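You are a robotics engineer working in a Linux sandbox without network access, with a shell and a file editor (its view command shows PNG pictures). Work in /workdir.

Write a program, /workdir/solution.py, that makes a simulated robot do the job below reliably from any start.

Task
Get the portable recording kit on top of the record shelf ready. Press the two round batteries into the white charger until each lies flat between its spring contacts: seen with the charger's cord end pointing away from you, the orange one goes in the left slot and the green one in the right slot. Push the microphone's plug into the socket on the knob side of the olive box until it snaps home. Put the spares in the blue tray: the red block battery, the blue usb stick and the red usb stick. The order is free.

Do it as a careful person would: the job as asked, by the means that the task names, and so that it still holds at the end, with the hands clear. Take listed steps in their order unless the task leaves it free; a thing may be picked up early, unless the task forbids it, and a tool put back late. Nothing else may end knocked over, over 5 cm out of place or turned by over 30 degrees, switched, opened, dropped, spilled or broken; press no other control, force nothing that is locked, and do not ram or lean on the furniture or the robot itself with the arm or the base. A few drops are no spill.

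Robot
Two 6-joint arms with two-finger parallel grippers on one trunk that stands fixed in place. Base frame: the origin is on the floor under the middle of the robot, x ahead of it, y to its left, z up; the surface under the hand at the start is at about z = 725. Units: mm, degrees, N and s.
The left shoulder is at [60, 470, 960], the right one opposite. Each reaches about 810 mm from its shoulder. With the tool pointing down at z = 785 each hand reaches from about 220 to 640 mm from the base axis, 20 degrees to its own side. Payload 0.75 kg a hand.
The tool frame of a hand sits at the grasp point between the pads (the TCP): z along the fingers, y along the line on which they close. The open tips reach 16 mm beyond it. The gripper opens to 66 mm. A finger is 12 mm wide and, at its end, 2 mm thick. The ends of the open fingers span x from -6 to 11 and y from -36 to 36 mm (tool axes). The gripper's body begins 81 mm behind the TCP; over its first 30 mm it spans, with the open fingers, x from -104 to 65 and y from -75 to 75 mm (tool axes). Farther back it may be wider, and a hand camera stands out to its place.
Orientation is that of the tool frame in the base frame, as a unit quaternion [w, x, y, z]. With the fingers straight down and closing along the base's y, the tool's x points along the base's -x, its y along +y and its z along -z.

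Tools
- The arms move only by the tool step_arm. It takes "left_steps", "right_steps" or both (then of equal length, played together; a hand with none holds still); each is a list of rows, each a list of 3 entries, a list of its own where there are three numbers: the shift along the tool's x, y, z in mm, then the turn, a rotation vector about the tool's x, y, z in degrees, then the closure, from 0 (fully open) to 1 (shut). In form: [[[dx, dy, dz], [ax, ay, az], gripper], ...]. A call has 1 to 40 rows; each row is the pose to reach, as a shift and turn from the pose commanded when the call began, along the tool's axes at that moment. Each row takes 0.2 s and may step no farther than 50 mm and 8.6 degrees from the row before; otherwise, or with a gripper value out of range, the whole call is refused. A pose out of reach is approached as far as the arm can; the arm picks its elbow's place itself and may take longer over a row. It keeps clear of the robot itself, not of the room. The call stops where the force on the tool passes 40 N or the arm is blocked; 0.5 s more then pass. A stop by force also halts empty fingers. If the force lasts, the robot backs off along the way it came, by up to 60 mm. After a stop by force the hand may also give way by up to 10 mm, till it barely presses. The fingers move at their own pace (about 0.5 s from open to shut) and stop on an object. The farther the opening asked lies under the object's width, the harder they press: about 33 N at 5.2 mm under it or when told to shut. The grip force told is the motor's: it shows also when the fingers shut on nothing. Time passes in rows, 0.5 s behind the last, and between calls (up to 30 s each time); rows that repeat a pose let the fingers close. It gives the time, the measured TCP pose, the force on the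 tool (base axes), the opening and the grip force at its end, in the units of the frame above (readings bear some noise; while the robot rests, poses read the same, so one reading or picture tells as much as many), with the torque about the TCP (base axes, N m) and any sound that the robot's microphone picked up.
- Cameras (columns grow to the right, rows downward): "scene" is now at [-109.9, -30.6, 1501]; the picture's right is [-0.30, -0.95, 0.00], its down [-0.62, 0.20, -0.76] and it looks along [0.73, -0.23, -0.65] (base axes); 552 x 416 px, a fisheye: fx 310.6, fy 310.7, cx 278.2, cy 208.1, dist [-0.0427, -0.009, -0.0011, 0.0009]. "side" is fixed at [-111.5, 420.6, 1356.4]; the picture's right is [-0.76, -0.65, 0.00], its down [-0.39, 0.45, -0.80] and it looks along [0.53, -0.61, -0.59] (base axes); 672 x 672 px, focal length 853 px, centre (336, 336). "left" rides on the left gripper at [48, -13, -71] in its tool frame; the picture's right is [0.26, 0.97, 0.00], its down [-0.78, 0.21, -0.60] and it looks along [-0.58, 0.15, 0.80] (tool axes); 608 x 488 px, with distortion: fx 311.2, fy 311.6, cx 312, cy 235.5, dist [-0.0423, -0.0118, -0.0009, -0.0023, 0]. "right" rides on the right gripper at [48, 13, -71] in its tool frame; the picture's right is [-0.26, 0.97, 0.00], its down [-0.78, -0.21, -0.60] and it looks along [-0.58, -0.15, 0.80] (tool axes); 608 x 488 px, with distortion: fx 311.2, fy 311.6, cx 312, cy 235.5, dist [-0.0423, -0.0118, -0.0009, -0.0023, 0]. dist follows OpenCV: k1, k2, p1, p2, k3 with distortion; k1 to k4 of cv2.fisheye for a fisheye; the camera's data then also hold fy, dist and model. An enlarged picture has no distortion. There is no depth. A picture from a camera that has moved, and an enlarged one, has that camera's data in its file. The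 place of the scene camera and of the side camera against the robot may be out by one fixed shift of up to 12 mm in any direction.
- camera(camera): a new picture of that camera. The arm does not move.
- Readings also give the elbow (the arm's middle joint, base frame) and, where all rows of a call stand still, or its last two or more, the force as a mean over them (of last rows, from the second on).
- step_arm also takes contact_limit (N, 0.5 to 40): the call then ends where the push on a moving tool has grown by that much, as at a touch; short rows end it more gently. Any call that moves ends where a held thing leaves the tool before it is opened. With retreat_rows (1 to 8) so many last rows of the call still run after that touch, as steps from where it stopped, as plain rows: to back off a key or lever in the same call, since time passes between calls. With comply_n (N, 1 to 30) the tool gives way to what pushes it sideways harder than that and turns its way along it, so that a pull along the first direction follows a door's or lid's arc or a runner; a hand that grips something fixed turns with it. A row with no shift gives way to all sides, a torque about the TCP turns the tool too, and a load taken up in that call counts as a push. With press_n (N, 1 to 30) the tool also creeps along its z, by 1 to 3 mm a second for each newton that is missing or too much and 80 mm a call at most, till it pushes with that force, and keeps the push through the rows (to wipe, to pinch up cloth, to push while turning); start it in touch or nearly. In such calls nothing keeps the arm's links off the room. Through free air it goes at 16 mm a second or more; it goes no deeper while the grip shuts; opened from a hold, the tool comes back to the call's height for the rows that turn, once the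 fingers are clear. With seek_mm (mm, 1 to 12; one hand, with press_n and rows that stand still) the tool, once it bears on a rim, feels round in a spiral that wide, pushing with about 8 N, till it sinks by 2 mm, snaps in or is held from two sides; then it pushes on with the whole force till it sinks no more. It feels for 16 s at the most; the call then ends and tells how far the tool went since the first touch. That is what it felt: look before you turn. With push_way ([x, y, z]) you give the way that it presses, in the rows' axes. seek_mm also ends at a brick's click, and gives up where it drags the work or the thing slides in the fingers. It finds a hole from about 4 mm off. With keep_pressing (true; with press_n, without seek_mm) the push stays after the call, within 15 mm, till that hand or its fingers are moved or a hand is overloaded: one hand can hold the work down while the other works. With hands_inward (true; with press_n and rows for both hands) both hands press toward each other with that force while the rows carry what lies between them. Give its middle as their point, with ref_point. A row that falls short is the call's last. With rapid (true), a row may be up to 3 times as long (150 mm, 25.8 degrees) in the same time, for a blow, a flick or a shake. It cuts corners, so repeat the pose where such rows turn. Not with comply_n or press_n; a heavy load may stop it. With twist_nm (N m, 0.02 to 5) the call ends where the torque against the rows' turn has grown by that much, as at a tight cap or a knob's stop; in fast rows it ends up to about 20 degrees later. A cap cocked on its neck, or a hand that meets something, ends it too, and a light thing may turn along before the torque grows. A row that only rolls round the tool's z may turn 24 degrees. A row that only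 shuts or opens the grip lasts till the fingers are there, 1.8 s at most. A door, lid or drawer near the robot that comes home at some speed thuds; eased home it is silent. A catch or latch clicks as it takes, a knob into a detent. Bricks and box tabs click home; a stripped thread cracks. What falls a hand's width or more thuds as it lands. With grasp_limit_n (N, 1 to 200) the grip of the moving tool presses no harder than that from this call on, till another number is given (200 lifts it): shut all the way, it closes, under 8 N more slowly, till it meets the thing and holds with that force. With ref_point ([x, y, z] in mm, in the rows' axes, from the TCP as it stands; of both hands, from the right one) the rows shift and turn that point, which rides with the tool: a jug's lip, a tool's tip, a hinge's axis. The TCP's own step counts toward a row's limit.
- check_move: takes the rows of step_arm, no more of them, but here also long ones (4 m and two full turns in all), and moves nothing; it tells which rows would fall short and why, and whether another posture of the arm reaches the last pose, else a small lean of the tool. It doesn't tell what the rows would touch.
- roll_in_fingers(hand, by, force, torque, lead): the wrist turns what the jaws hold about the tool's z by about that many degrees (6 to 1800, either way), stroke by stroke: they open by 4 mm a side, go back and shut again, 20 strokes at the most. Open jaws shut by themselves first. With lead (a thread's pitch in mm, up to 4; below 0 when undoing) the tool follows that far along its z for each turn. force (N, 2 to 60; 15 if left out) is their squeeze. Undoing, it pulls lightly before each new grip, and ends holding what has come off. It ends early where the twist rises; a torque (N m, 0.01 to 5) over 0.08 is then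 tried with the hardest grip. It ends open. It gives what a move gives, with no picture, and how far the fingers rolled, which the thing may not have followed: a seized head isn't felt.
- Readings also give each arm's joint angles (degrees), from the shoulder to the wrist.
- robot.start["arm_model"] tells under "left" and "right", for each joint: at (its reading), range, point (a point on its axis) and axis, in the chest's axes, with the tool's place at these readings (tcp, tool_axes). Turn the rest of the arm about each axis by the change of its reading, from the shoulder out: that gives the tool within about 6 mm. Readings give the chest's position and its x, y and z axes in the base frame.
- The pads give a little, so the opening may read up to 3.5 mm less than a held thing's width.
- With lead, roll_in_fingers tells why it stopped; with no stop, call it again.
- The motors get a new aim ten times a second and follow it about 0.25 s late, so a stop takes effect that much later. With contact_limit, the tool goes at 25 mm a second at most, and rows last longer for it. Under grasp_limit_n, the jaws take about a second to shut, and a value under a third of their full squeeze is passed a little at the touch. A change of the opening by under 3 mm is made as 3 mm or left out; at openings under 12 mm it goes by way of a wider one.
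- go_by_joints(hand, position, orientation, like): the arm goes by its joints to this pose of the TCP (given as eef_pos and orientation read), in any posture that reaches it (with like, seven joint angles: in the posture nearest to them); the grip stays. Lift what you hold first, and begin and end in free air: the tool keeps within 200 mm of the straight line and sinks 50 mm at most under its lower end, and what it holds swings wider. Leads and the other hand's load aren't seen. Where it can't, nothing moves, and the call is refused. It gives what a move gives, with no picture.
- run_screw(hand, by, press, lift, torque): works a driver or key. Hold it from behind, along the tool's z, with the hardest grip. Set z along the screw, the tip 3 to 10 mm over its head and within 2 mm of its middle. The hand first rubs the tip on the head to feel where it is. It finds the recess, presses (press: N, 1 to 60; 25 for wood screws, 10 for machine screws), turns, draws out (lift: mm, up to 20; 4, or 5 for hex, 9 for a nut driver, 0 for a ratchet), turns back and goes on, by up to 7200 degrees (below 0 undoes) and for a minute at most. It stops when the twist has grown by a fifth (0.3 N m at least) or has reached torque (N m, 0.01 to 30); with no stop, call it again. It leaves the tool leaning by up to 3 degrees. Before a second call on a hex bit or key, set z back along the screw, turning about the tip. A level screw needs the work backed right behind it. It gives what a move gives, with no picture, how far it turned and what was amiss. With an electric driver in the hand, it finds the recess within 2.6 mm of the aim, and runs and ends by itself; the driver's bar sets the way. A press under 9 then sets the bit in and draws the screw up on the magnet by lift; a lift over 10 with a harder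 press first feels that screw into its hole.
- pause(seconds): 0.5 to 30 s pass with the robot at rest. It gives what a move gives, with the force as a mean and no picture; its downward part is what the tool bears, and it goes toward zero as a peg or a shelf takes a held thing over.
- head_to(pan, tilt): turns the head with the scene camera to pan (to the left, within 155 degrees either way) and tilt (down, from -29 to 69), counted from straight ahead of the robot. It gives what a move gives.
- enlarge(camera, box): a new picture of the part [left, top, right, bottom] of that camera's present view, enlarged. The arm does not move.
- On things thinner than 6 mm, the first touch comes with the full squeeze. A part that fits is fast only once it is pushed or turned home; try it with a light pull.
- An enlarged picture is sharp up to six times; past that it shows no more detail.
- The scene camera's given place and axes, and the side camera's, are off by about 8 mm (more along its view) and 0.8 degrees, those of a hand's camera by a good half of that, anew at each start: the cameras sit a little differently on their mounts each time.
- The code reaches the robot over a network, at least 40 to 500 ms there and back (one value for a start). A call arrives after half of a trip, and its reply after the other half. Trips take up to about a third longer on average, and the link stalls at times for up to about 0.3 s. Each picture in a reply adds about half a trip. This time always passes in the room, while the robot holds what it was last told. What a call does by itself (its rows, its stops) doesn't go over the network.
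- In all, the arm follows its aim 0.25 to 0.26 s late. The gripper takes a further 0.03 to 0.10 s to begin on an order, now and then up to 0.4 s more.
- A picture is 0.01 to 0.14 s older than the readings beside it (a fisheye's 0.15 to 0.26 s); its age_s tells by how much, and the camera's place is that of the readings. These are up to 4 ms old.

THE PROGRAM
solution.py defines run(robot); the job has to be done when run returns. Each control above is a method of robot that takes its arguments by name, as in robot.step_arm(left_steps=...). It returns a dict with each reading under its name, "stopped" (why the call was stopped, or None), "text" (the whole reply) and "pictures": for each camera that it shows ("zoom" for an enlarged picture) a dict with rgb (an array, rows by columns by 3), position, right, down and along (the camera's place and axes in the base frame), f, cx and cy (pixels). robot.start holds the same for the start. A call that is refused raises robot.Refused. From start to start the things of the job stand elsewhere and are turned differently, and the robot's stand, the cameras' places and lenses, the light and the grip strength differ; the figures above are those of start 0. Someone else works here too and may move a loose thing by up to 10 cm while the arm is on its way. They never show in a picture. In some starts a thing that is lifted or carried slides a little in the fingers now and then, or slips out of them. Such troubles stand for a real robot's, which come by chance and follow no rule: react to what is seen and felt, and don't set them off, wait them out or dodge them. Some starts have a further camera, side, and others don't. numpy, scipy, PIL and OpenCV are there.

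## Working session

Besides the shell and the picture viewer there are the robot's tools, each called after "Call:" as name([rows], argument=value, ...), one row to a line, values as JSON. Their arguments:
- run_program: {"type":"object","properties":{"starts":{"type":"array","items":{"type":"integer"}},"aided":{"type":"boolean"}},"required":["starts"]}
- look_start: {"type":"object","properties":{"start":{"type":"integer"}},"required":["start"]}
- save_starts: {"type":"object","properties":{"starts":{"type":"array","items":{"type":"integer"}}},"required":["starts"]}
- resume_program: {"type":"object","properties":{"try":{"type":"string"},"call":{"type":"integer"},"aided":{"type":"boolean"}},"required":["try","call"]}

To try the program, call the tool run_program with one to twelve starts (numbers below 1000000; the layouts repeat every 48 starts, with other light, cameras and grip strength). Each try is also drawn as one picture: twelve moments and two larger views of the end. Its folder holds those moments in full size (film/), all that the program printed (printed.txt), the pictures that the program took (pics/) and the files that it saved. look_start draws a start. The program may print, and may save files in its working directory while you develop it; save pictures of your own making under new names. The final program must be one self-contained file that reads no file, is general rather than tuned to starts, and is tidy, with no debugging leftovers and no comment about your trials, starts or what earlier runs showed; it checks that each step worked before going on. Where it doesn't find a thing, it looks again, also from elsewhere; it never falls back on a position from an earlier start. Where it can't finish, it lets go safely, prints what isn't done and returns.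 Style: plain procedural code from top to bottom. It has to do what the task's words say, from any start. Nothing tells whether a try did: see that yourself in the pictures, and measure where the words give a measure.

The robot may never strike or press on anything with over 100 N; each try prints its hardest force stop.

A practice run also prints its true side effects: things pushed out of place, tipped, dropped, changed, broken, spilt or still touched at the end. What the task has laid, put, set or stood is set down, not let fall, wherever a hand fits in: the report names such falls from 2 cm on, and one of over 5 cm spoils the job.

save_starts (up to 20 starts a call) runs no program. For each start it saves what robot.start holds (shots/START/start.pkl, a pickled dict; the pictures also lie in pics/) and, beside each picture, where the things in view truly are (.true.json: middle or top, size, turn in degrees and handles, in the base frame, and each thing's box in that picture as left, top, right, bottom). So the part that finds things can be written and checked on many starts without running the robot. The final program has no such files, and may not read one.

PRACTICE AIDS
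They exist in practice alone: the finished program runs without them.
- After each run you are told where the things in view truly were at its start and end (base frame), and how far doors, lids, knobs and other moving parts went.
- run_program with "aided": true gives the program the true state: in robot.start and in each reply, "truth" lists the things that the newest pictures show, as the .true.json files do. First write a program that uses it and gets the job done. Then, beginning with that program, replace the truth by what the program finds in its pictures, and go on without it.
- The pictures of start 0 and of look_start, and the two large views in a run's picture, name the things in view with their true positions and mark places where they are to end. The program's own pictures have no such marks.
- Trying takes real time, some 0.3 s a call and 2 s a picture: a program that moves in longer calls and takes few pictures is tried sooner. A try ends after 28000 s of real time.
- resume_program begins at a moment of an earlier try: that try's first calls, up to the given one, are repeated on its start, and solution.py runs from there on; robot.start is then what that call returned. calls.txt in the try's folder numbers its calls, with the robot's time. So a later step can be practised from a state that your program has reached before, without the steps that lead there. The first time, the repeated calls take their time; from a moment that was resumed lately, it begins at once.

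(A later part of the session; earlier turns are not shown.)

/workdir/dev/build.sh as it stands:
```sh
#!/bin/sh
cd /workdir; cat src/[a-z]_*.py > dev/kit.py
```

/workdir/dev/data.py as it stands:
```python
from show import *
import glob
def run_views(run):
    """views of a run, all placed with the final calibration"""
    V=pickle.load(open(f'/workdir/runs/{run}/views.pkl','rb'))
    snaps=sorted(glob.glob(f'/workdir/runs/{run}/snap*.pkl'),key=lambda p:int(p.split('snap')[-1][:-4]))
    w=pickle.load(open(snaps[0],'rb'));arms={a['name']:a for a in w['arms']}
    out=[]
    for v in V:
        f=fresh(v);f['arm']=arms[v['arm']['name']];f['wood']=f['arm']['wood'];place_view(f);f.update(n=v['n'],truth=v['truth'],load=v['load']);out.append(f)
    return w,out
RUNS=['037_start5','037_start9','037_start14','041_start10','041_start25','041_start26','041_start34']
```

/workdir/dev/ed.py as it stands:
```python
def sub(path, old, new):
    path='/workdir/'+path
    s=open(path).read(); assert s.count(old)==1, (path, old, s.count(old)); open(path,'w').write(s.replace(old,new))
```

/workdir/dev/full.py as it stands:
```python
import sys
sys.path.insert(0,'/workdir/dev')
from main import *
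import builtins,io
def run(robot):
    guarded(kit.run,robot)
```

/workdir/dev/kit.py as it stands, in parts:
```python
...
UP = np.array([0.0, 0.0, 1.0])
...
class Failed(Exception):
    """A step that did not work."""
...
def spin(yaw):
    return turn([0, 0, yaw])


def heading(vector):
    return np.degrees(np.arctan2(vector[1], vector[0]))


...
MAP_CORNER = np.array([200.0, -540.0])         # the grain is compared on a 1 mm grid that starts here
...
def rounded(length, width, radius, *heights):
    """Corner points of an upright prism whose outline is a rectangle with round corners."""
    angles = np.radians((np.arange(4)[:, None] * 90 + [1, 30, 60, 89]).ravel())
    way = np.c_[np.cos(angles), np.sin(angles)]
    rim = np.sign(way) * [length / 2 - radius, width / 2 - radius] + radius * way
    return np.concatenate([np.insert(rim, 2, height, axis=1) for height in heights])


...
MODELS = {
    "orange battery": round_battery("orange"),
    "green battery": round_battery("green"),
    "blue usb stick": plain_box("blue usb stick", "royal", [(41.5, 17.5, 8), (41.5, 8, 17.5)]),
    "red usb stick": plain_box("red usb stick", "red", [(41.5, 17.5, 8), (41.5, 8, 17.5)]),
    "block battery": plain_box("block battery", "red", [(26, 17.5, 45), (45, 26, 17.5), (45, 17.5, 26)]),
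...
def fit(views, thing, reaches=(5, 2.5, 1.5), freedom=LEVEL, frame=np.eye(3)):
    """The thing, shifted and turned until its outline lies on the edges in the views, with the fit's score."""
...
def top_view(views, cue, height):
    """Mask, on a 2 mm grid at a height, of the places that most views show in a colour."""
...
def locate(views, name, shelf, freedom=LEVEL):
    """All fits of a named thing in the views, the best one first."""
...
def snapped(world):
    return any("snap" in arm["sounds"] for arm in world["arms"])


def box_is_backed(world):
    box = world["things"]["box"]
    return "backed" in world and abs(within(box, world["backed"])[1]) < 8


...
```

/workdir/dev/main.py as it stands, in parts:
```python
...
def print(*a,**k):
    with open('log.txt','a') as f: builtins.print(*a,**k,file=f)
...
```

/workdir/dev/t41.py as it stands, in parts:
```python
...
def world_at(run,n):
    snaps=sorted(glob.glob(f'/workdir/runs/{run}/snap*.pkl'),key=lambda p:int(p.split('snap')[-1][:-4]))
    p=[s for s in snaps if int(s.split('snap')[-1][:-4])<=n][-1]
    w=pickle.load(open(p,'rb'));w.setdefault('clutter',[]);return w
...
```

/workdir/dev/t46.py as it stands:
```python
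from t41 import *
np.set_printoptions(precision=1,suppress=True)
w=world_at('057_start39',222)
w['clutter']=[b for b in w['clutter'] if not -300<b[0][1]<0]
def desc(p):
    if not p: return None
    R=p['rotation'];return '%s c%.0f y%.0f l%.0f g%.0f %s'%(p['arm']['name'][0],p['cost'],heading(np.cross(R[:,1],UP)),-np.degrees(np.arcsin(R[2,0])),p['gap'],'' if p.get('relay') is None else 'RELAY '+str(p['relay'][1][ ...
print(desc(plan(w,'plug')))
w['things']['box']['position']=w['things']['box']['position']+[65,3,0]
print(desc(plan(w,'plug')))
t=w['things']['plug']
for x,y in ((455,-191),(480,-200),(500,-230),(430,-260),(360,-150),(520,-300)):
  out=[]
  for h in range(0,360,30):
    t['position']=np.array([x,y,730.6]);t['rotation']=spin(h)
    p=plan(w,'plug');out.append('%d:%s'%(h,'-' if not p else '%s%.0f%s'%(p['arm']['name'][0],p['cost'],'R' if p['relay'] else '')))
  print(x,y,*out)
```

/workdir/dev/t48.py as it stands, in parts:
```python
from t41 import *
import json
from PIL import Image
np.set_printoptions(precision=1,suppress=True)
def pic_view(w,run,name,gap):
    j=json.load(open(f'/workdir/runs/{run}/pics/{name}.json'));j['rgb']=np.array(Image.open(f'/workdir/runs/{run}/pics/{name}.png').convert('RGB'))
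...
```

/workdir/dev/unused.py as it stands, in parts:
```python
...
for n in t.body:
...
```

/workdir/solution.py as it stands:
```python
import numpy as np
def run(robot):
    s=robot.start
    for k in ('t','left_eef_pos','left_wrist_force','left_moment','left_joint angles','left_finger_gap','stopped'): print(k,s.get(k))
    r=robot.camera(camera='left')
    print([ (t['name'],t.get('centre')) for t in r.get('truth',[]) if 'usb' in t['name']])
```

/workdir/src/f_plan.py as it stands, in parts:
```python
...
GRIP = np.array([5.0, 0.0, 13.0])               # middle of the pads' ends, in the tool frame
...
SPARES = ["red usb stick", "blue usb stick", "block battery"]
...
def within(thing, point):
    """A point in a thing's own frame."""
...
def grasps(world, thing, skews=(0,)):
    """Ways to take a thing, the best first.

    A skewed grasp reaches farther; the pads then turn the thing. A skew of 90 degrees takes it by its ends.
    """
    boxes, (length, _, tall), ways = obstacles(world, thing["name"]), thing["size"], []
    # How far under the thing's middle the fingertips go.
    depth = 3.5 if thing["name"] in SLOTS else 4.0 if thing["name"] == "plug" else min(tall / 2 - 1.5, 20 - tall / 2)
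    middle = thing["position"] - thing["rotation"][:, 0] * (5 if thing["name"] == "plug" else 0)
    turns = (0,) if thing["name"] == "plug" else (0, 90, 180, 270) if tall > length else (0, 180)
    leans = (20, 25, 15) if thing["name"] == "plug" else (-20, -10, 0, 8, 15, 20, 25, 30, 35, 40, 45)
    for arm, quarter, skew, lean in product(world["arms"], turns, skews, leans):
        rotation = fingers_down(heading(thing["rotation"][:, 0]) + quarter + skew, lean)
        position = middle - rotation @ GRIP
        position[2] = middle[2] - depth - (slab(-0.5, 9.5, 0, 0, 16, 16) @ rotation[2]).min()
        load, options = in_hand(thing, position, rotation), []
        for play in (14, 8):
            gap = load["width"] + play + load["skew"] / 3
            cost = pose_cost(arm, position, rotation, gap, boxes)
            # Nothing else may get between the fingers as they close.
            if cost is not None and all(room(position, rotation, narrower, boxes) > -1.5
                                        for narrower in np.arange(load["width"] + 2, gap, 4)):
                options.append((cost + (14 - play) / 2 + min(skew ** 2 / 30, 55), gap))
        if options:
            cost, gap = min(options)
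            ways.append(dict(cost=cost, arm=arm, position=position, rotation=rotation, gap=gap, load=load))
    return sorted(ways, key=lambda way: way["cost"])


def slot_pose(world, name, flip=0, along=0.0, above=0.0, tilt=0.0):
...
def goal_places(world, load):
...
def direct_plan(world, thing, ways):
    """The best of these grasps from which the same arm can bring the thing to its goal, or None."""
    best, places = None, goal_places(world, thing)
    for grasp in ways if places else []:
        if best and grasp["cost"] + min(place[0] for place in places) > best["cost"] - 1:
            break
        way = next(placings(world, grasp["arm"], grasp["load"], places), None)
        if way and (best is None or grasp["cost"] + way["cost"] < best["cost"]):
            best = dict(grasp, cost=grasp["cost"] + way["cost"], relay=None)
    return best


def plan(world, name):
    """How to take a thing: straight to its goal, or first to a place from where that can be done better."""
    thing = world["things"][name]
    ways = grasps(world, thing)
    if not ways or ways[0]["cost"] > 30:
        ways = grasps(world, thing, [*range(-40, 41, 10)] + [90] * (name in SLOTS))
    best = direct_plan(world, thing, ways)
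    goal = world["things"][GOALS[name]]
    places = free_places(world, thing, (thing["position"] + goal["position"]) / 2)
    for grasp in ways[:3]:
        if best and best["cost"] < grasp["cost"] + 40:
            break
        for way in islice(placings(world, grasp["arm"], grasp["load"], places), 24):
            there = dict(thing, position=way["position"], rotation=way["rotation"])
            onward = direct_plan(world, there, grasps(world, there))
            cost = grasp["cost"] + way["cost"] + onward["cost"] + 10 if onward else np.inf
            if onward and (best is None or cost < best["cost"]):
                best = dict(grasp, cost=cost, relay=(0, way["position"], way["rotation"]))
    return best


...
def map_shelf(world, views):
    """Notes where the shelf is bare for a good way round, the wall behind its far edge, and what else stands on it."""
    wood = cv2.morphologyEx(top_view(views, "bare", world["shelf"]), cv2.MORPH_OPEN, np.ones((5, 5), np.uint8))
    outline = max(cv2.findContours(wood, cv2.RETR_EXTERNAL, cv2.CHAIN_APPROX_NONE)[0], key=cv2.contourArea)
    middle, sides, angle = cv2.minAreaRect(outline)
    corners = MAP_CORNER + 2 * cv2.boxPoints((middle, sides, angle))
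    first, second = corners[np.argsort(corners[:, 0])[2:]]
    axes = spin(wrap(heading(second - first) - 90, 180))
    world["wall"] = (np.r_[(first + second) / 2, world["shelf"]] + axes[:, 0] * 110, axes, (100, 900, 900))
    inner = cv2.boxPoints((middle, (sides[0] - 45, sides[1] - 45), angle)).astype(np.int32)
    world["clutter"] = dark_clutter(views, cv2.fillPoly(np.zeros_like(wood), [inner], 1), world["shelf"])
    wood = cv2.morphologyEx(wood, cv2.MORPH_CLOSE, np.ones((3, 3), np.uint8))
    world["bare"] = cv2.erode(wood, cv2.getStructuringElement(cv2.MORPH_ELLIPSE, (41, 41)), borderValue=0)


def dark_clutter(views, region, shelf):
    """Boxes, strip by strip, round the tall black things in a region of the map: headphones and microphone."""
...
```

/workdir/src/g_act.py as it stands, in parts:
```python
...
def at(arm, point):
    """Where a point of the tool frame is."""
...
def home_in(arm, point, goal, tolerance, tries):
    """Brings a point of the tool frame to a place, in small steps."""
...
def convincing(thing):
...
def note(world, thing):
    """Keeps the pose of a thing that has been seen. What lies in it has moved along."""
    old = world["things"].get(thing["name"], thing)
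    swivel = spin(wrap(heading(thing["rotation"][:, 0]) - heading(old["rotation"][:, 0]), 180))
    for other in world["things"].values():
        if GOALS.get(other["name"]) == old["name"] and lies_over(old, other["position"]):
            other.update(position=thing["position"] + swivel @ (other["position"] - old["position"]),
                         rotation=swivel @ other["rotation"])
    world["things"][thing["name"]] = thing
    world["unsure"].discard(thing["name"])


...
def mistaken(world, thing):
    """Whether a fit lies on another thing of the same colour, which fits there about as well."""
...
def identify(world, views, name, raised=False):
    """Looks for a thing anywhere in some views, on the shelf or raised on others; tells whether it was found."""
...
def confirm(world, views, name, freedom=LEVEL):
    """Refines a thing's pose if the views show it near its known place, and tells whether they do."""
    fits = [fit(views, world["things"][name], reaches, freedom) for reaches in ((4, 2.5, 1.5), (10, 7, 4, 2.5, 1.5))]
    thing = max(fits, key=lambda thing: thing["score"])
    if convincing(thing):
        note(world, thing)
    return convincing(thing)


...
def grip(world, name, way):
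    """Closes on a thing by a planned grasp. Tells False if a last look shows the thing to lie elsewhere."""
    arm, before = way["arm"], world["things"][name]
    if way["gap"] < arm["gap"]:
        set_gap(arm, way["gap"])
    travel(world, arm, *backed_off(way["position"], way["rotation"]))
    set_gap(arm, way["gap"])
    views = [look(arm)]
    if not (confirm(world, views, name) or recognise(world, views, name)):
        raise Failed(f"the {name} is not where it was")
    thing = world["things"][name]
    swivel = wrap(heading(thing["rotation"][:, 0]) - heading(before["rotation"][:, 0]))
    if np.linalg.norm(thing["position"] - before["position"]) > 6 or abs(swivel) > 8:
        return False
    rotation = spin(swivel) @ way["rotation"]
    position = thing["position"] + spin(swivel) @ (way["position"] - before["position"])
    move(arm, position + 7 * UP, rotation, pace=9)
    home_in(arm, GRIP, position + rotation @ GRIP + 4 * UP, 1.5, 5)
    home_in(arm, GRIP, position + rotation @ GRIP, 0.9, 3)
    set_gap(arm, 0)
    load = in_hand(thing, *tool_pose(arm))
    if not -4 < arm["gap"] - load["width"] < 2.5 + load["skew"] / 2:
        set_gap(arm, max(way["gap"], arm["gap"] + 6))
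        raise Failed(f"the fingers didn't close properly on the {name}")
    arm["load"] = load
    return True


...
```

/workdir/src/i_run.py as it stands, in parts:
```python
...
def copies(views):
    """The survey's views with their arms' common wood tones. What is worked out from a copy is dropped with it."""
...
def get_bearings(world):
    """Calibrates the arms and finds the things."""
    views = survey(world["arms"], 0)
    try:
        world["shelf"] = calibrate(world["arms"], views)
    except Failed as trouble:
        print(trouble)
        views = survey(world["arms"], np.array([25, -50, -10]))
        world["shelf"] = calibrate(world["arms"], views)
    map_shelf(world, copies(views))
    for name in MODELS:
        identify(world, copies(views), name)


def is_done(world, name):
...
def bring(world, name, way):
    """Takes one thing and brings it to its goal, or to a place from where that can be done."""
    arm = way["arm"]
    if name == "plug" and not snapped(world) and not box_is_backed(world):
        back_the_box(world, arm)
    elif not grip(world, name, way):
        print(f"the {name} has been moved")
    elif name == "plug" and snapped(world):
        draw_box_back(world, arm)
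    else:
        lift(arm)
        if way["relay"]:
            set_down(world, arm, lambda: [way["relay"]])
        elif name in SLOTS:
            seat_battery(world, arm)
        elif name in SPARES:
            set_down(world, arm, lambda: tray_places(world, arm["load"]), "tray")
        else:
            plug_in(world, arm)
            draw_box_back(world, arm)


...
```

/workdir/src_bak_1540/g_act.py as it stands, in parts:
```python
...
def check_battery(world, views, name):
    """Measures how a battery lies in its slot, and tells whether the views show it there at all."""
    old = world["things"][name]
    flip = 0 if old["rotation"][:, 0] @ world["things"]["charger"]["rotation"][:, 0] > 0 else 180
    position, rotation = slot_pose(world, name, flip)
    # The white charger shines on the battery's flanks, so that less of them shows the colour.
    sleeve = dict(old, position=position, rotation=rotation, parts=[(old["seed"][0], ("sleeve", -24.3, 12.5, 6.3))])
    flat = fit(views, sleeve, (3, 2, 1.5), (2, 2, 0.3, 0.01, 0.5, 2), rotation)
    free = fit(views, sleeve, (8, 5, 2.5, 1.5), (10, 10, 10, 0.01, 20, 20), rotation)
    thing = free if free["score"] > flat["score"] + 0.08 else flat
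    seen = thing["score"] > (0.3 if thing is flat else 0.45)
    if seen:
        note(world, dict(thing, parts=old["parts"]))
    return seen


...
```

```bash
cd /workdir/dev && cat ed.py && python3 - <<'EOF'
from ed import sub
sub('src/g_act.py','''    fits = [fit(views, world["things"][name], reaches, freedom) for reaches in ((4, 2.5, 1.5), (10, 7, 4, 2.5, 1.5))]
    thing = max(fits, key=lambda thing: thing["score"])
    if convincing(thing):
''','''    old = world["things"][name]
    fits = [fit(views, old, reaches, freedom) for reaches in ((4, 2.5, 1.5), (10, 7, 4, 2.5, 1.5))]
    thing = max(fits, key=lambda thing: thing["score"])
    if name in SPARES and thing["score"] < 0.75:                  # it may lie on another side than was thought
        rivals = (rival for rival in locate(views, name, old["position"][2] - old["size"][2] / 2)
                  if rival["score"] > thing["score"] + 0.1 and np.linalg.norm(rival["position"] - old["position"]) < 18)
        thing = next((rival for rival in rivals if convincing(rival) and not mistaken(world, rival)), thing)
    if convincing(thing):
''')
sub('src/g_act.py','''    if np.linalg.norm(thing["position"] - before["position"]) > 6 or abs(swivel) > 8:
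        return False
''','''    if np.linalg.norm(thing["position"] - before["position"]) > 6 or abs(swivel) > 8:
        return False
    if np.any(thing["size"] != before["size"]):
        return False
''')
sub('src/g_act.py','''    home_in(arm, GRIP, position + rotation @ GRIP + 4 * UP, 1.5, 5)
''','''    home_in(arm, GRIP, position + rotation @ GRIP + 4 * UP, 1.5, 5)
    if (at(arm, GRIP) - position - rotation @ GRIP)[2] > 7:
        raise Failed(f"the fingers didn't get down beside the {name}")
''')
sub('src/f_plan.py','''    turns = (0,) if thing["name"] == "plug" else (0, 90, 180, 270) if tall > length else (0, 180)
    leans = (20, 25, 15) if thing["name"] == "plug" else (-20, -10, 0, 8, 15, 20, 25, 30, 35, 40, 45)
''','''    turns = (0, 90, 180, 270) if tall > length else (0, 180)
    leans = (-20, -10, 0, 8, 15, 20, 25, 30, 35, 40, 45)
''')
sub('src/f_plan.py','''    best, places = None, goal_places(world, thing)
''','''    best, places = None, goal_places(world, thing)
    if thing["name"] == "plug":                     # it is pushed from behind, by fingers that lean a little
        pins = [grasp["load"]["rotation"][:, 0] for grasp in ways]
        ways = [grasp for grasp, pin in zip(ways, pins) if pin[0] < 0 and 0.2 < pin[2] < 0.45]
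''')
sub('src/f_plan.py','''    world["clutter"] = dark_clutter(views, cv2.fillPoly(np.zeros_like(wood), [inner], 1), world["shelf"])
''','''    region, box = cv2.fillPoly(np.zeros_like(wood), [inner], 1), world["things"].get("box")
    if box:                                         # its front is black too
        around = rounded(240, 200, 10, 0) @ box["rotation"].T + box["position"]
        cv2.fillPoly(region, [((around[:, :2] - MAP_CORNER) / 2).astype(np.int32)], 0)
    world["clutter"] = dark_clutter(views, region, world["shelf"])
''')
sub('src/i_run.py','''    map_shelf(world, copies(views))
    for name in MODELS:
        identify(world, copies(views), name)
''','''    for name in MODELS:
        identify(world, copies(views), name)
    map_shelf(world, copies(views))
''')
sub('src/i_run.py','''    if name == "plug" and not snapped(world) and not box_is_backed(world):
''','''    if name == "plug" and not (way["relay"] or snapped(world) or box_is_backed(world)):
''')
EOF
cd /workdir && sh dev/build.sh && awk 'length>120' src/*.py; cd dev; python3 t48.py; cat >> t46.py <<'EOF'
w,V=run_views('057_start39')
map_shelf(w,[v for v in V if v['n']<50]);print([b[0][:2] for b in w['clutter']])
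EOF
time python3 t46.py
```

```text
def sub(path, old, new):
    path='/workdir/'+path
    s=open(path).read(); assert s.count(old)==1, (path, old, s.count(old)); open(path,'w').write(s.replace(old,new))
[(array([41.5,  8. , 17.5]), array([414.9, 223.5, 733.3]), np.float64(0.75), np.float64(0.4)), (array([41.5, 17.5,  8. ]), array([415.7, 228.3, 728.6]), np.float64(0.5), np.float64(0.34))]
[(array([41.5, 17.5,  8. ]), array([414.3, 226.4, 728.6]), np.float64(0.78), np.float64(0.29)), (array([41.5,  8. , 17.5]), array([410.1, 225.9, 733.3]), np.float64(0.29), np.float64(0.72))]
True [41.5  8.  17.5] [414.9 223.5 733.3] 0.75
True [41.5 17.5  8. ] [414.3 226.4 728.6] 0.78
r c3 y178 l15 g26 
r c3 y178 l15 g26 
455 -191 0:r1 30:r2 60:r1 90:r1 120:r1 150:r1 180:r3 210:r17R 240:r5 270:r1 300:r1 330:r1
480 -200 0:r1 30:r1 60:r1 90:r1 120:r1 150:r1 180:r4 210:r17R 240:r5 270:r1 300:r1 330:r1
500 -230 0:r1 30:r1 60:r1 90:r1 120:r1 150:r1 180:r4 210:r17R 240:r4 270:r1 300:r1 330:r1
430 -260 0:r3 30:r4 60:r3 90:r1 120:r1 150:r1 180:r4 210:r16R 240:r5 270:r1 300:r1 330:r1
360 -150 0:r1 30:r3 60:r3 90:r1 120:r1 150:r1 180:r2 210:r15R 240:r15R 270:r3 300:r1 330:r1
520 -300 0:r1 30:r2 60:r1 90:r1 120:r6 150:r24R 180:r38 210:r17R 240:r18R 270:r25 300:r7 330:r1
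[array([ 429., -418.]), array([ 449., -450.]), array([ 485., -462.]), array([ 514., -486.]), array([ 492., -226.]), array([ 513., -242.]), array([419., 405.]), array([449., 407.]), array([485., 410.]), array([521., 413.]), array([557., 417.]), array([593., 419.])]
real	3m38.743s
user	3m15.996s
sys	0m18.970s
```

```bash
cd /workdir/dev && grep -n "box" ../runs/057_start39/log.txt | head -8; python3 - <<'EOF'
from t41 import *
w,V=run_views('057_start39')
vs=[v for v in V if v['n']<50]
print(list(w['things']))
print([(t['position'],round(t['score'],2),round(t['doubt'],2)) for t in locate(vs,'box',w['shelf'])])
m=top_view(vs,'olive',w['shelf']+52);k=top_view(vs,'black',w['shelf']+38);b=top_view(vs,'bare',w['shelf'])
im=np.dstack([k*255,m*255,b*120]).astype(np.uint8)
cv2.imwrite('/tmp/top.png',cv2.resize(im.transpose(1,0,2)[::-1,::-1],None,fx=2,fy=2,interpolation=cv2.INTER_NEAREST))
EOF
```

```text
11:   49 see box False   
13:   62 see box True 0.60 0.12 [ 565.5  -228.55  750.55] [-4.5   1.45 -0.45  0.16]
51:   227 see box True 0.77 0.15 [ 566.4  -228.58  750.55] [-3.6   1.42 -0.45 -0.16]
54:   236 see box True 0.79 0.15 [ 566.45 -228.51  750.55] [-3.55  1.49 -0.45 -0.12]
57:   245 see box True 0.76 0.15 [ 566.34 -228.5   750.55] [-3.66  1.5  -0.45 -0.21]
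60:   254 see box True 0.77 0.15 [ 566.31 -228.57  750.55] [-3.69  1.43 -0.45 -0.24]
63:   263 see box True 0.77 0.15 [ 566.42 -228.6   750.55] [-3.58  1.4  -0.45 -0.11]
72:279 !! Not done: the plug is not in the box
['orange battery', 'green battery', 'blue usb stick', 'red usb stick', 'block battery', 'tray', 'charger', 'plug']
[(array([ 568.32, -244.46,  750.55]), np.float64(0.26), np.float64(1.0))]
```

View /tmp/top.png

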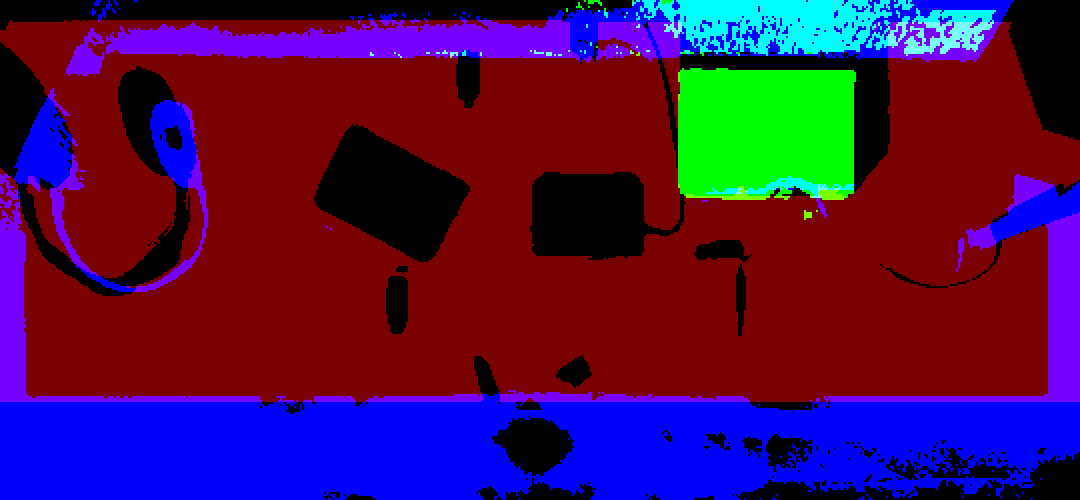

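```bash
cd /workdir/dev && python3 - <<'EOF'
from ed import sub
sub('src/f_plan.py','''    region, box = cv2.fillPoly(np.zeros_like(wood), [inner], 1), world["things"].get("box")
    if box:                                         # its front is black too
        around = rounded(240, 200, 10, 0) @ box["rotation"].T + box["position"]
        cv2.fillPoly(region, [((around[:, :2] - MAP_CORNER) / 2).astype(np.int32)], 0)
    world["clutter"] = dark_clutter(views, region, world["shelf"])
''','''    world["clutter"] = dark_clutter(views, cv2.fillPoly(np.zeros_like(wood), [inner], 1), world["shelf"])
''')
sub('src/i_run.py','''    for name in MODELS:
        identify(world, copies(views), name)
    map_shelf(world, copies(views))
''','''    map_shelf(world, copies(views))
    for name in MODELS:
        identify(world, copies(views), name)
''')
sub('src/g_act.py','''    world["things"][thing["name"]] = thing
    world["unsure"].discard(thing["name"])
''','''    if thing["name"] == "box":                                    # its black front is not another thing
        world["clutter"] = [dark for dark in world["clutter"] if np.any(np.abs(within(thing, dark[0]))[:2] > [115, 100])]
    world["things"][thing["name"]] = thing
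    world["unsure"].discard(thing["name"])
''')
sub('src/f_plan.py','''    if thing["name"] == "plug":                     # it is pushed from behind, by fingers that lean a little
        pins = [grasp["load"]["rotation"][:, 0] for grasp in ways]
        ways = [grasp for grasp, pin in zip(ways, pins) if pin[0] < 0 and 0.2 < pin[2] < 0.45]
''','')
sub('src/f_plan.py','''    for grasp in ways if places else []:
''','''    for grasp in [way for way in ways if way["final"] and places]:
''')
sub('src/f_plan.py','''            cost, gap = min(options)
            ways.append(dict(cost=cost, arm=arm, position=position, rotation=rotation, gap=gap, load=load))
''','''            cost, gap = min(options)
            # The plug is pushed home from behind, by fingers that lean a little; other grasps only serve to shift it.
            final = thing["name"] != "plug" or quarter == 0 and 15 <= lean <= 25
            ways.append(dict(cost=cost, arm=arm, position=position, rotation=rotation, gap=gap, load=load, final=final))
''')
sub('src/f_plan.py','''    if not ways or ways[0]["cost"] > 30:
''','''    if not any(way["final"] and way["cost"] < 30 for way in ways):
''')
EOF
cd /workdir && sh dev/build.sh && awk 'length>120' src/*.py; cd dev; cat > t46.py <<'EOF'
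from t41 import *
np.set_printoptions(precision=1,suppress=True)
w=world_at('057_start39',222)
note(w,w['things']['box']);print([b[0][:2] for b in w['clutter']])
w['things']['box']['position']=w['things']['box']['position']+[65,3,0]
t=w['things']['plug']
for x,y in ((455,-191),(520,-300),(530,-200),(455,-135)):
  out=[]
  for h in range(0,360,45):
    t['position']=np.array([x,y,730.6]);t['rotation']=spin(h)
    p=plan(w,'plug');out.append('%d:%s'%(h,'-' if not p else '%s%.0f%s'%(p['arm']['name'][0],p['cost'],'R%s%.0f'%(p['relay'][1][:2].round(),heading(p['relay'][2][:,0])) if p['relay'] else '')))
  print(x,y,*out)
EOF
time python3 t46.py
```

```text
        world["clutter"] = [dark for dark in world["clutter"] if np.any(np.abs(within(thing, dark[0]))[:2] > [115, 100])]
[array([ 429., -418.]), array([ 449., -450.]), array([ 485., -462.]), array([ 514., -486.]), array([419., 405.]), array([449., 407.]), array([485., 410.]), array([521., 413.]), array([557., 417.]), array([593., 419.])]
455 -191 0:r1 45:r2 90:r1 135:r1 180:r3 225:r9 270:r1 315:r1
520 -300 0:r1 45:r1 90:r1 135:r26 180:r38 225:r18R[ 464. -324.]-90 270:r25 315:r3
530 -200 0:r1 45:r1 90:r46 135:r54R[ 440. -252.]120 180:r21R[ 440. -252.]90 225:r42R[ 440. -252.]120 270:r87 315:r20
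455 -135 0:r5 45:r1 90:r1 135:r1 180:r8 225:r39 270:r3 315:r45
real	2m34.955s
user	2m18.219s
sys	0m13.710s
```

```bash
cd /workdir/dev && python3 - <<'EOF'
from ed import sub
sub('src/g_act.py','''[dark for dark in world["clutter"] if np.any(np.abs(within(thing, dark[0]))[:2] > [115, 100])]''','''[dark for dark in world["clutter"] if any(abs(within(thing, dark[0]))[:2] > [115, 100])]''')
EOF
cd /workdir && sh dev/build.sh && awk 'length>120' src/*.py; python3 dev/unused.py; cp dev/full.py solution.py
```

```text
unused run
```

Call:
run_program(starts=[39,87,135,183,20,27,68,96], aided=true)

```text
start 39: the program ran to its end; ended at 637 s after 322 calls; force stops 1, the hardest at 40 N; side effects: none; picture: runs/059_start39/film.png
truly, at the start (base frame, mm): rechargeable battery middle [449.0, -181.0, 732.0], turned 93.0 degrees; first charger slot top [499.0, -57.0, 743.0], turned 90.0 degrees; rechargeable battery middle [325.0, 52.0, 732.0], turned 21.0 degrees; second charger slot top [461.0, -57.0, 743.0], turned 90.0 degrees; usb stick middle [401.0, 140.0, 729.0], turned 90.0 degrees; blue battery tray middle [503.0, 147.0, 732.0], turned -117.0 degrees; usb stick middle [621.0, 70.0, 729.0], turned 90.0 degrees; block battery middle [333.0, -38.0, 749.0], turned -57.0 degrees; microphone plug middle [408.0, -202.0, 731.0], turned 90.0 degrees; interface input socket middle [507.0, -164.0, 748.0], turned -90.0 degrees; interface gain knob middle [499.0, -200.0, 748.0], turned to 135.0 degrees (shut 0.0, open 270.0); battery charger middle [480.0, -50.0, 739.0], turned 180.0 degrees; microphone cord middle [455.0, -319.0, 750.0]; interface volume knob middle [499.0, -280.0, 752.0], turned to 135.0 degrees (shut 0.0, open 270.0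); olive audio interface middle [570.0, -230.0, 751.0], turned -90.0 degrees; charger mains cord middle [592.0, -115.0, 729.0]
truly, at the end (base frame, mm): rechargeable battery middle [497.0, -63.0, 750.0], turned -90.0 degrees; first charger slot top [498.0, -62.0, 743.0], turned 89.0 degrees; rechargeable battery middle [461.0, -61.0, 750.0], turned -90.0 degrees; second charger slot top [460.0, -61.0, 743.0], turned 89.0 degrees; usb stick middle [486.0, 115.0, 733.0], turned 64.0 degrees; blue battery tray middle [503.0, 147.0, 732.0], turned -117.0 degrees; usb stick middle [521.0, 178.0, 733.0], turned 78.0 degrees; block battery middle [511.0, 136.0, 753.0], turned -42.0 degrees; microphone plug middle [488.0, -163.0, 748.0], turned -87.0 degrees; interface input socket middle [508.0, -162.0, 748.0], turned -87.0 degrees; microphone cord middle [434.0, -297.0, 756.0]; headphones middle [500.0, 410.0, 762.0], turned 90.0 degrees; interface volume knob middle [507.0, -278.0, 752.0], turned to 135.0 degrees (shut 0.0, open 270.0); microphone middle [503.0, -527.0, 740.0], turned -158.0 degrees; interface gain knob middle [502.0, -198.0, 748.0], turned to 135.0 degrees (shut 0.0, open 270.0); olive audio interface middle [575.0, -224.0, 751.0], turned -87.0 degrees
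truly, parts that move: interface gain knob turns from 0 (shut) to 270 (open) degrees: 135 at the start, 135 to 135 on the way, 135 at the end; interface volume knob turns from 0 (shut) to 270 (open) degrees: 135 at the start, 135 to 135 on the way, 135 at the end
260 the plug is not where it was
322 The recording kit is ready.

start 87: the program ran to its end; ended at 681 s after 284 calls; force stops 1, the hardest at 40 N; side effects: none; picture: runs/059_start87/film.png
truly, at the start (base frame, mm): rechargeable battery middle [449.0, -181.0, 732.0], turned 93.0 degrees; first charger slot top [499.0, -57.0, 743.0], turned 90.0 degrees; rechargeable battery middle [325.0, 52.0, 732.0], turned 21.0 degrees; second charger slot top [461.0, -57.0, 743.0], turned 90.0 degrees; usb stick middle [401.0, 140.0, 729.0], turned 90.0 degrees; blue battery tray middle [503.0, 147.0, 732.0], turned -117.0 degrees; usb stick middle [621.0, 70.0, 729.0], turned 90.0 degrees; block battery middle [333.0, -38.0, 749.0], turned -57.0 degrees; microphone plug middle [408.0, -202.0, 731.0], turned 90.0 degrees; interface input socket middle [507.0, -164.0, 748.0], turned -90.0 degrees; battery charger middle [480.0, -50.0, 739.0], turned 180.0 degrees; headphones middle [500.0, 410.0, 762.0], turned 90.0 degrees; interface gain knob middle [499.0, -200.0, 748.0], turned to 135.0 degrees (shut 0.0, open 270.0); charger mains plug middle [644.0, -50.0, 736.0], turned 90.0 degrees; microphone cord middle [455.0, -319.0, 750.0]; interface volume knob middle [499.0, -280.0, 752.0], turned to 135.0 degrees (shut 0.0, open 270.0)
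truly, at the end (base frame, mm): rechargeable battery middle [500.0, -58.0, 750.0], turned -89.0 degrees; first charger slot top [500.0, -57.0, 743.0], turned 90.0 degrees; rechargeable battery middle [461.0, -57.0, 750.0], turned -90.0 degrees; second charger slot top [463.0, -57.0, 743.0], turned 90.0 degrees; usb stick middle [490.0, 114.0, 733.0], turned 63.0 degrees; blue battery tray middle [505.0, 146.0, 732.0], turned -117.0 degrees; usb stick middle [522.0, 177.0, 733.0], turned 78.0 degrees; block battery middle [516.0, 141.0, 753.0], turned 63.0 degrees; microphone plug middle [487.0, -162.0, 748.0], turned -88.0 degrees; interface input socket middle [507.0, -161.0, 748.0], turned -88.0 degrees; microphone cord middle [447.0, -292.0, 752.0]; headphones middle [500.0, 410.0, 762.0], turned 90.0 degrees; interface volume knob middle [503.0, -277.0, 752.0], turned to 135.0 degrees (shut 0.0, open 270.0); interface gain knob middle [500.0, -198.0, 748.0], turned to 135.0 degrees (shut 0.0, open 270.0); microphone middle [503.0, -527.0, 740.0], turned -158.0 degrees; olive audio interface middle [572.0, -225.0, 751.0], turned -88.0 degrees
truly, parts that move: interface gain knob turns from 0 (shut) to 270 (open) degrees: 135 at the start, 135 to 135 on the way, 135 at the end; interface volume knob turns from 0 (shut) to 270 (open) degrees: 135 at the start, 135 to 135 on the way, 135 at the end
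216 the plug is not where it was
284 The recording kit is ready.

start 135: the program ran to its end; ended at 532 s after 268 calls; force stops 1, the hardest at 40 N; side effects: none; picture: runs/059_start135/film.png
truly, at the start (base frame, mm): rechargeable battery middle [449.0, -181.0, 732.0], turned 93.0 degrees; first charger slot top [499.0, -57.0, 743.0], turned 90.0 degrees; rechargeable battery middle [325.0, 52.0, 732.0], turned 21.0 degrees; second charger slot top [461.0, -57.0, 743.0], turned 90.0 degrees; usb stick middle [401.0, 140.0, 729.0], turned 90.0 degrees; blue battery tray middle [503.0, 147.0, 732.0], turned -117.0 degrees; usb stick middle [621.0, 70.0, 729.0], turned 90.0 degrees; block battery middle [333.0, -38.0, 749.0], turned -57.0 degrees; microphone plug middle [408.0, -202.0, 731.0], turned 90.0 degrees; interface input socket middle [507.0, -164.0, 748.0], turned -90.0 degrees; battery charger middle [480.0, -50.0, 739.0], turned 180.0 degrees; interface gain knob middle [499.0, -200.0, 748.0], turned to 135.0 degrees (shut 0.0, open 270.0); microphone cord middle [455.0, -319.0, 750.0]; interface volume knob middle [499.0, -280.0, 752.0], turned to 135.0 degrees (shut 0.0, open 270.0); charger mains plug middle [644.0, -50.0, 736.0], turned 90.0 degrees; charger mains cord middle [592.0, -115.0, 729.0]
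truly, at the end (base frame, mm): rechargeable battery middle [499.0, -61.0, 750.0], turned -90.0 degrees; first charger slot top [498.0, -59.0, 743.0], turned 90.0 degrees; rechargeable battery middle [461.0, -60.0, 750.0], turned -89.0 degrees; second charger slot top [460.0, -60.0, 743.0], turned 90.0 degrees; usb stick middle [489.0, 111.0, 733.0], turned 64.0 degrees; blue battery tray middle [505.0, 144.0, 732.0], turned -117.0 degrees; usb stick middle [518.0, 177.0, 733.0], turned 77.0 degrees; block battery middle [515.0, 139.0, 753.0], turned -71.0 degrees; microphone plug middle [489.0, -163.0, 748.0], turned -86.0 degrees; interface input socket middle [508.0, -161.0, 748.0], turned -86.0 degrees; microphone cord middle [429.0, -300.0, 756.0]; headphones middle [500.0, 410.0, 762.0], turned 90.0 degrees; interface volume knob middle [508.0, -278.0, 752.0], turned to 135.0 degrees (shut 0.0, open 270.0); interface gain knob middle [502.0, -198.0, 748.0], turned to 135.0 degrees (shut 0.0, open 270.0); microphone middle [503.0, -527.0, 740.0], turned -158.0 degrees; olive audio interface middle [576.0, -223.0, 751.0], turned -86.0 degrees
truly, parts that move: interface gain knob turns from 0 (shut) to 270 (open) degrees: 135 at the start, 135 to 135 on the way, 135 at the end; interface volume knob turns from 0 (shut) to 270 (open) degrees: 135 at the start, 135 to 135 on the way, 135 at the end
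212 the plug has been moved
268 The recording kit is ready.

start 183: the program ran to its end; ended at 626 s after 315 calls; force stops 2, the hardest at 40 N; side effects: none; picture: runs/059_start183/film.png
truly, at the start (base frame, mm): rechargeable battery middle [449.0, -181.0, 732.0], turned 93.0 degrees; first charger slot top [499.0, -57.0, 743.0], turned 90.0 degrees; rechargeable battery middle [325.0, 52.0, 732.0], turned 21.0 degrees; second charger slot top [461.0, -57.0, 743.0], turned 90.0 degrees; usb stick middle [401.0, 140.0, 729.0], turned 90.0 degrees; blue battery tray middle [503.0, 147.0, 732.0], turned -117.0 degrees; usb stick middle [621.0, 70.0, 729.0], turned 90.0 degrees; block battery middle [333.0, -38.0, 749.0], turned -57.0 degrees; microphone plug middle [408.0, -202.0, 731.0], turned 90.0 degrees; interface input socket middle [507.0, -164.0, 748.0], turned -90.0 degrees; battery charger middle [480.0, -50.0, 739.0], turned 180.0 degrees; interface gain knob middle [499.0, -200.0, 748.0], turned to 135.0 degrees (shut 0.0, open 270.0); headphones middle [500.0, 410.0, 762.0], turned 90.0 degrees; interface volume knob middle [499.0, -280.0, 752.0], turned to 135.0 degrees (shut 0.0, open 270.0); microphone cord middle [455.0, -319.0, 750.0]; olive audio interface middle [570.0, -230.0, 751.0], turned -90.0 degrees
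truly, at the end (base frame, mm): rechargeable battery middle [495.0, -58.0, 750.0], turned -89.0 degrees; first charger slot top [495.0, -58.0, 743.0], turned 91.0 degrees; rechargeable battery middle [459.0, -58.0, 750.0], turned -89.0 degrees; second charger slot top [458.0, -59.0, 743.0], turned 91.0 degrees; usb stick middle [558.0, 133.0, 733.0], turned 65.0 degrees; blue battery tray middle [542.0, 101.0, 732.0], turned -114.0 degrees; usb stick middle [531.0, 72.0, 733.0], turned 67.0 degrees; block battery middle [531.0, 107.0, 753.0], turned -10.0 degrees; microphone plug middle [489.0, -160.0, 748.0], turned -88.0 degrees; interface input socket middle [508.0, -159.0, 748.0], turned -88.0 degrees; microphone cord middle [434.0, -283.0, 747.0]; headphones middle [500.0, 410.0, 762.0], turned 90.0 degrees; interface volume knob middle [505.0, -276.0, 752.0], turned to 135.0 degrees (shut 0.0, open 270.0); interface gain knob middle [502.0, -196.0, 748.0], turned to 135.0 degrees (shut 0.0, open 270.0); microphone middle [503.0, -527.0, 740.0], turned -158.0 degrees; olive audio interface middle [574.0, -223.0, 751.0], turned -88.0 degrees
truly, parts that move: interface gain knob turns from 0 (shut) to 270 (open) degrees: 135 at the start, 135 to 135 on the way, 135 at the end; interface volume knob turns from 0 (shut) to 270 (open) degrees: 135 at the start, 135 to 135 on the way, 135 at the end
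207 the arm was stopped: stopped in row 3 (right hand): the force on the tool passed its limit at 40 N (the readings are from after the stop); the commanded pose is now the measured one
244 the plug is not where it was
257 the plug has been moved
260 the plug has been moved
315 The recording kit is ready.

start 20: the program ran to its end; ended at 578 s after 273 calls; force stops 1, the hardest at 40 N; side effects: none; picture: runs/059_start20/film.png
truly, at the start (base frame, mm): rechargeable battery middle [282.0, -110.0, 732.0], turned -132.0 degrees; first charger slot top [449.0, -57.0, 743.0], turned 90.0 degrees; rechargeable battery middle [349.0, 7.0, 732.0], turned 117.0 degrees; second charger slot top [411.0, -57.0, 743.0], turned 90.0 degrees; usb stick middle [351.0, 140.0, 729.0], turned 90.0 degrees; blue battery tray middle [490.0, 164.0, 732.0], turned 146.0 degrees; usb stick middle [571.0, 70.0, 729.0], turned 90.0 degrees; block battery middle [412.0, 56.0, 749.0], turned 158.0 degrees; microphone plug middle [358.0, -200.0, 731.0], turned 90.0 degrees; interface input socket middle [457.0, -164.0, 748.0], turned -90.0 degrees; interface gain knob middle [449.0, -200.0, 748.0], turned to 135.0 degrees (shut 0.0, open 270.0); battery charger middle [430.0, -50.0, 739.0], turned 180.0 degrees; interface volume knob middle [449.0, -280.0, 753.0], turned to 135.0 degrees (shut 0.0, open 270.0); olive audio interface middle [520.0, -230.0, 751.0], turned -90.0 degrees; charger mains cord middle [542.0, -115.0, 729.0]; microphone cord middle [419.0, -322.0, 742.0]
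truly, at the end (base frame, mm): rechargeable battery middle [444.0, -59.0, 750.0], turned 90.0 degrees; first charger slot top [446.0, -59.0, 743.0], turned 90.0 degrees; rechargeable battery middle [410.0, -58.0, 750.0], turned -90.0 degrees; second charger slot top [409.0, -59.0, 743.0], turned 90.0 degrees; usb stick middle [521.0, 145.0, 733.0], turned -35.0 degrees; blue battery tray middle [490.0, 164.0, 732.0], turned 146.0 degrees; usb stick middle [463.0, 185.0, 733.0], turned -34.0 degrees; block battery middle [501.0, 178.0, 753.0], turned 147.0 degrees; microphone plug middle [440.0, -162.0, 748.0], turned -87.0 degrees; interface input socket middle [460.0, -161.0, 748.0], turned -87.0 degrees; microphone cord middle [402.0, -328.0, 740.0]; headphones middle [450.0, 410.0, 762.0], turned 90.0 degrees; interface volume knob middle [457.0, -278.0, 752.0], turned to 135.0 degrees (shut 0.0, open 270.0); interface gain knob middle [453.0, -198.0, 748.0], turned to 135.0 degrees (shut 0.0, open 270.0); microphone middle [521.0, -465.0, 744.0], turned 87.0 degrees; olive audio interface middle [526.0, -224.0, 751.0], turned -87.0 degrees
truly, parts that move: interface gain knob turns from 0 (shut) to 270 (open) degrees: 135 at the start, 135 to 135 on the way, 135 at the end; interface volume knob turns from 0 (shut) to 270 (open) degrees: 135 at the start, 135 to 135 on the way, 135 at the end
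136 the blue usb stick is not where it was
273 The recording kit is ready.

start 27: the program ran to its end; ended at 730 s after 312 calls; force stops 1, the hardest at 40 N; side effects: none; picture: runs/059_start27/film.png
truly, at the start (base frame, mm): rechargeable battery middle [293.0, 32.0, 732.0], turned -131.0 degrees; first charger slot top [449.0, -57.0, 743.0], turned 90.0 degrees; rechargeable battery middle [274.0, -85.0, 732.0], turned 91.0 degrees; second charger slot top [411.0, -57.0, 743.0], turned 90.0 degrees; usb stick middle [351.0, 140.0, 729.0], turned 90.0 degrees; blue battery tray middle [527.0, 187.0, 732.0], turned -173.0 degrees; usb stick middle [571.0, 70.0, 729.0], turned 90.0 degrees; block battery middle [279.0, 152.0, 749.0], turned 101.0 degrees; microphone plug middle [358.0, -200.0, 731.0], turned 90.0 degrees; interface input socket middle [457.0, -164.0, 748.0], turned -90.0 degrees; interface gain knob middle [449.0, -200.0, 748.0], turned to 135.0 degrees (shut 0.0, open 270.0); headphones middle [450.0, 410.0, 762.0], turned 90.0 degrees; battery charger middle [430.0, -50.0, 739.0], turned 180.0 degrees; interface volume knob middle [449.0, -280.0, 753.0], turned to 135.0 degrees (shut 0.0, open 270.0); olive audio interface middle [520.0, -230.0, 751.0], turned -90.0 degrees; microphone cord middle [419.0, -322.0, 742.0]
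truly, at the end (base frame, mm): rechargeable battery middle [449.0, -60.0, 750.0], turned 90.0 degrees; first charger slot top [448.0, -59.0, 743.0], turned 90.0 degrees; rechargeable battery middle [412.0, -59.0, 750.0], turned -90.0 degrees; second charger slot top [411.0, -59.0, 743.0], turned 90.0 degrees; usb stick middle [550.0, 189.0, 733.0], turned 7.0 degrees; blue battery tray middle [532.0, 185.0, 732.0], turned -174.0 degrees; usb stick middle [497.0, 180.0, 733.0], turned 7.0 degrees; block battery middle [524.0, 203.0, 753.0], turned -83.0 degrees; microphone plug middle [437.0, -166.0, 747.0], turned -87.0 degrees; interface input socket middle [457.0, -165.0, 747.0], turned -87.0 degrees; microphone cord middle [401.0, -331.0, 740.0]; headphones middle [450.0, 410.0, 762.0], turned 90.0 degrees; interface volume knob middle [454.0, -281.0, 752.0], turned to 135.0 degrees (shut 0.0, open 270.0); interface gain knob middle [450.0, -201.0, 747.0], turned to 135.0 degrees (shut 0.0, open 270.0); microphone middle [521.0, -465.0, 744.0], turned 87.0 degrees; olive audio interface middle [523.0, -228.0, 751.0], turned -87.0 degrees
truly, parts that move: interface gain knob turns from 0 (shut) to 270 (open) degrees: 135 at the start, 135 to 135 on the way, 135 at the end; interface volume knob turns from 0 (shut) to 270 (open) degrees: 135 at the start, 135 to 135 on the way, 135 at the end
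182 the arm was stopped: stopped in row 3 (left hand): the force on the tool passed its limit at 40 N (the readings are from after the stop); the commanded pose is now the measured one
312 The recording kit is ready.

start 68: the program ran to its end; ended at 536 s after 270 calls; force stops 1, the hardest at 40 N; side effects: none; picture: runs/059_start68/film.png
truly, at the start (base frame, mm): rechargeable battery middle [282.0, -110.0, 732.0], turned -132.0 degrees; first charger slot top [449.0, -57.0, 743.0], turned 90.0 degrees; rechargeable battery middle [349.0, 7.0, 732.0], turned 117.0 degrees; second charger slot top [411.0, -57.0, 743.0], turned 90.0 degrees; usb stick middle [351.0, 140.0, 729.0], turned 90.0 degrees; blue battery tray middle [490.0, 164.0, 732.0], turned 146.0 degrees; usb stick middle [571.0, 70.0, 729.0], turned 90.0 degrees; block battery middle [412.0, 56.0, 749.0], turned 158.0 degrees; microphone plug middle [358.0, -200.0, 731.0], turned 90.0 degrees; interface input socket middle [457.0, -164.0, 748.0], turned -90.0 degrees; interface gain knob middle [449.0, -200.0, 748.0], turned to 135.0 degrees (shut 0.0, open 270.0); battery charger middle [430.0, -50.0, 739.0], turned 180.0 degrees; interface volume knob middle [449.0, -280.0, 753.0], turned to 135.0 degrees (shut 0.0, open 270.0); olive audio interface middle [520.0, -230.0, 751.0], turned -90.0 degrees; microphone cord middle [419.0, -322.0, 742.0]; charger mains cord middle [542.0, -115.0, 729.0]
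truly, at the end (base frame, mm): rechargeable battery middle [447.0, -58.0, 750.0], turned 90.0 degrees; first charger slot top [445.0, -58.0, 743.0], turned 90.0 degrees; rechargeable battery middle [409.0, -58.0, 750.0], turned -90.0 degrees; second charger slot top [408.0, -58.0, 743.0], turned 90.0 degrees; usb stick middle [520.0, 144.0, 733.0], turned 146.0 degrees; blue battery tray middle [490.0, 164.0, 732.0], turned 146.0 degrees; usb stick middle [461.0, 185.0, 733.0], turned -33.0 degrees; block battery middle [500.0, 179.0, 753.0], turned 146.0 degrees; microphone plug middle [439.0, -162.0, 748.0], turned -88.0 degrees; interface input socket middle [459.0, -161.0, 748.0], turned -88.0 degrees; microphone cord middle [403.0, -327.0, 740.0]; headphones middle [450.0, 410.0, 762.0], turned 90.0 degrees; interface volume knob middle [455.0, -277.0, 752.0], turned to 135.0 degrees (shut 0.0, open 270.0); interface gain knob middle [452.0, -197.0, 748.0], turned to 135.0 degrees (shut 0.0, open 270.0); microphone middle [521.0, -465.0, 744.0], turned 87.0 degrees; olive audio interface middle [525.0, -224.0, 751.0], turned -88.0 degrees
truly, parts that move: interface gain knob turns from 0 (shut) to 270 (open) degrees: 135 at the start, 135 to 135 on the way, 135 at the end; interface volume knob turns from 0 (shut) to 270 (open) degrees: 135 at the start, 135 to 135 on the way, 135 at the end
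270 The recording kit is ready.

start 96: the program ran to its end; ended at 588 s after 278 calls; force stops 0; side effects: none; picture: runs/059_start96/film.png
truly, at the start (base frame, mm): rechargeable battery middle [361.0, -87.0, 732.0], turned 101.0 degrees; first charger slot top [449.0, -57.0, 743.0], turned 90.0 degrees; rechargeable battery middle [301.0, -62.0, 732.0], turned 154.0 degrees; second charger slot top [411.0, -57.0, 743.0], turned 90.0 degrees; usb stick middle [351.0, 140.0, 729.0], turned 90.0 degrees; blue battery tray middle [451.0, 119.0, 732.0], turned -109.0 degrees; usb stick middle [571.0, 70.0, 729.0], turned 90.0 degrees; block battery middle [293.0, 178.0, 749.0], turned -24.0 degrees; microphone plug middle [358.0, -200.0, 731.0], turned 90.0 degrees; interface input socket middle [457.0, -164.0, 748.0], turned -90.0 degrees; interface gain knob middle [449.0, -200.0, 748.0], turned to 135.0 degrees (shut 0.0, open 270.0); battery charger middle [430.0, -50.0, 739.0], turned 180.0 degrees; interface volume knob middle [449.0, -280.0, 753.0], turned to 135.0 degrees (shut 0.0, open 270.0); olive audio interface middle [520.0, -230.0, 751.0], turned -90.0 degrees; microphone cord middle [419.0, -322.0, 742.0]; charger mains cord middle [542.0, -115.0, 729.0]
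truly, at the end (base frame, mm): rechargeable battery middle [448.0, -57.0, 750.0], turned -90.0 degrees; first charger slot top [449.0, -57.0, 743.0], turned 90.0 degrees; rechargeable battery middle [413.0, -57.0, 750.0], turned -90.0 degrees; second charger slot top [411.0, -57.0, 743.0], turned 90.0 degrees; usb stick middle [439.0, 85.0, 733.0], turned -109.0 degrees; blue battery tray middle [451.0, 119.0, 732.0], turned -109.0 degrees; usb stick middle [463.0, 153.0, 733.0], turned -109.0 degrees; block battery middle [461.0, 114.0, 753.0], turned -78.0 degrees; microphone plug middle [435.0, -166.0, 747.0], turned -87.0 degrees; interface input socket middle [455.0, -165.0, 747.0], turned -87.0 degrees; microphone cord middle [401.0, -331.0, 740.0]; headphones middle [450.0, 410.0, 762.0], turned 90.0 degrees; interface volume knob middle [452.0, -281.0, 752.0], turned to 135.0 degrees (shut 0.0, open 270.0); interface gain knob middle [448.0, -201.0, 747.0], turned to 135.0 degrees (shut 0.0, open 270.0); microphone middle [521.0, -465.0, 744.0], turned 87.0 degrees; olive audio interface middle [521.0, -227.0, 751.0], turned -87.0 degrees
truly, parts that move: interface gain knob turns from 0 (shut) to 270 (open) degrees: 135 at the start, 135 to 135 on the way, 135 at the end; interface volume knob turns from 0 (shut) to 270 (open) degrees: 135 at the start, 135 to 135 on the way, 135 at the end
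52 the red usb stick has been moved
278 The recording kit is ready.
```

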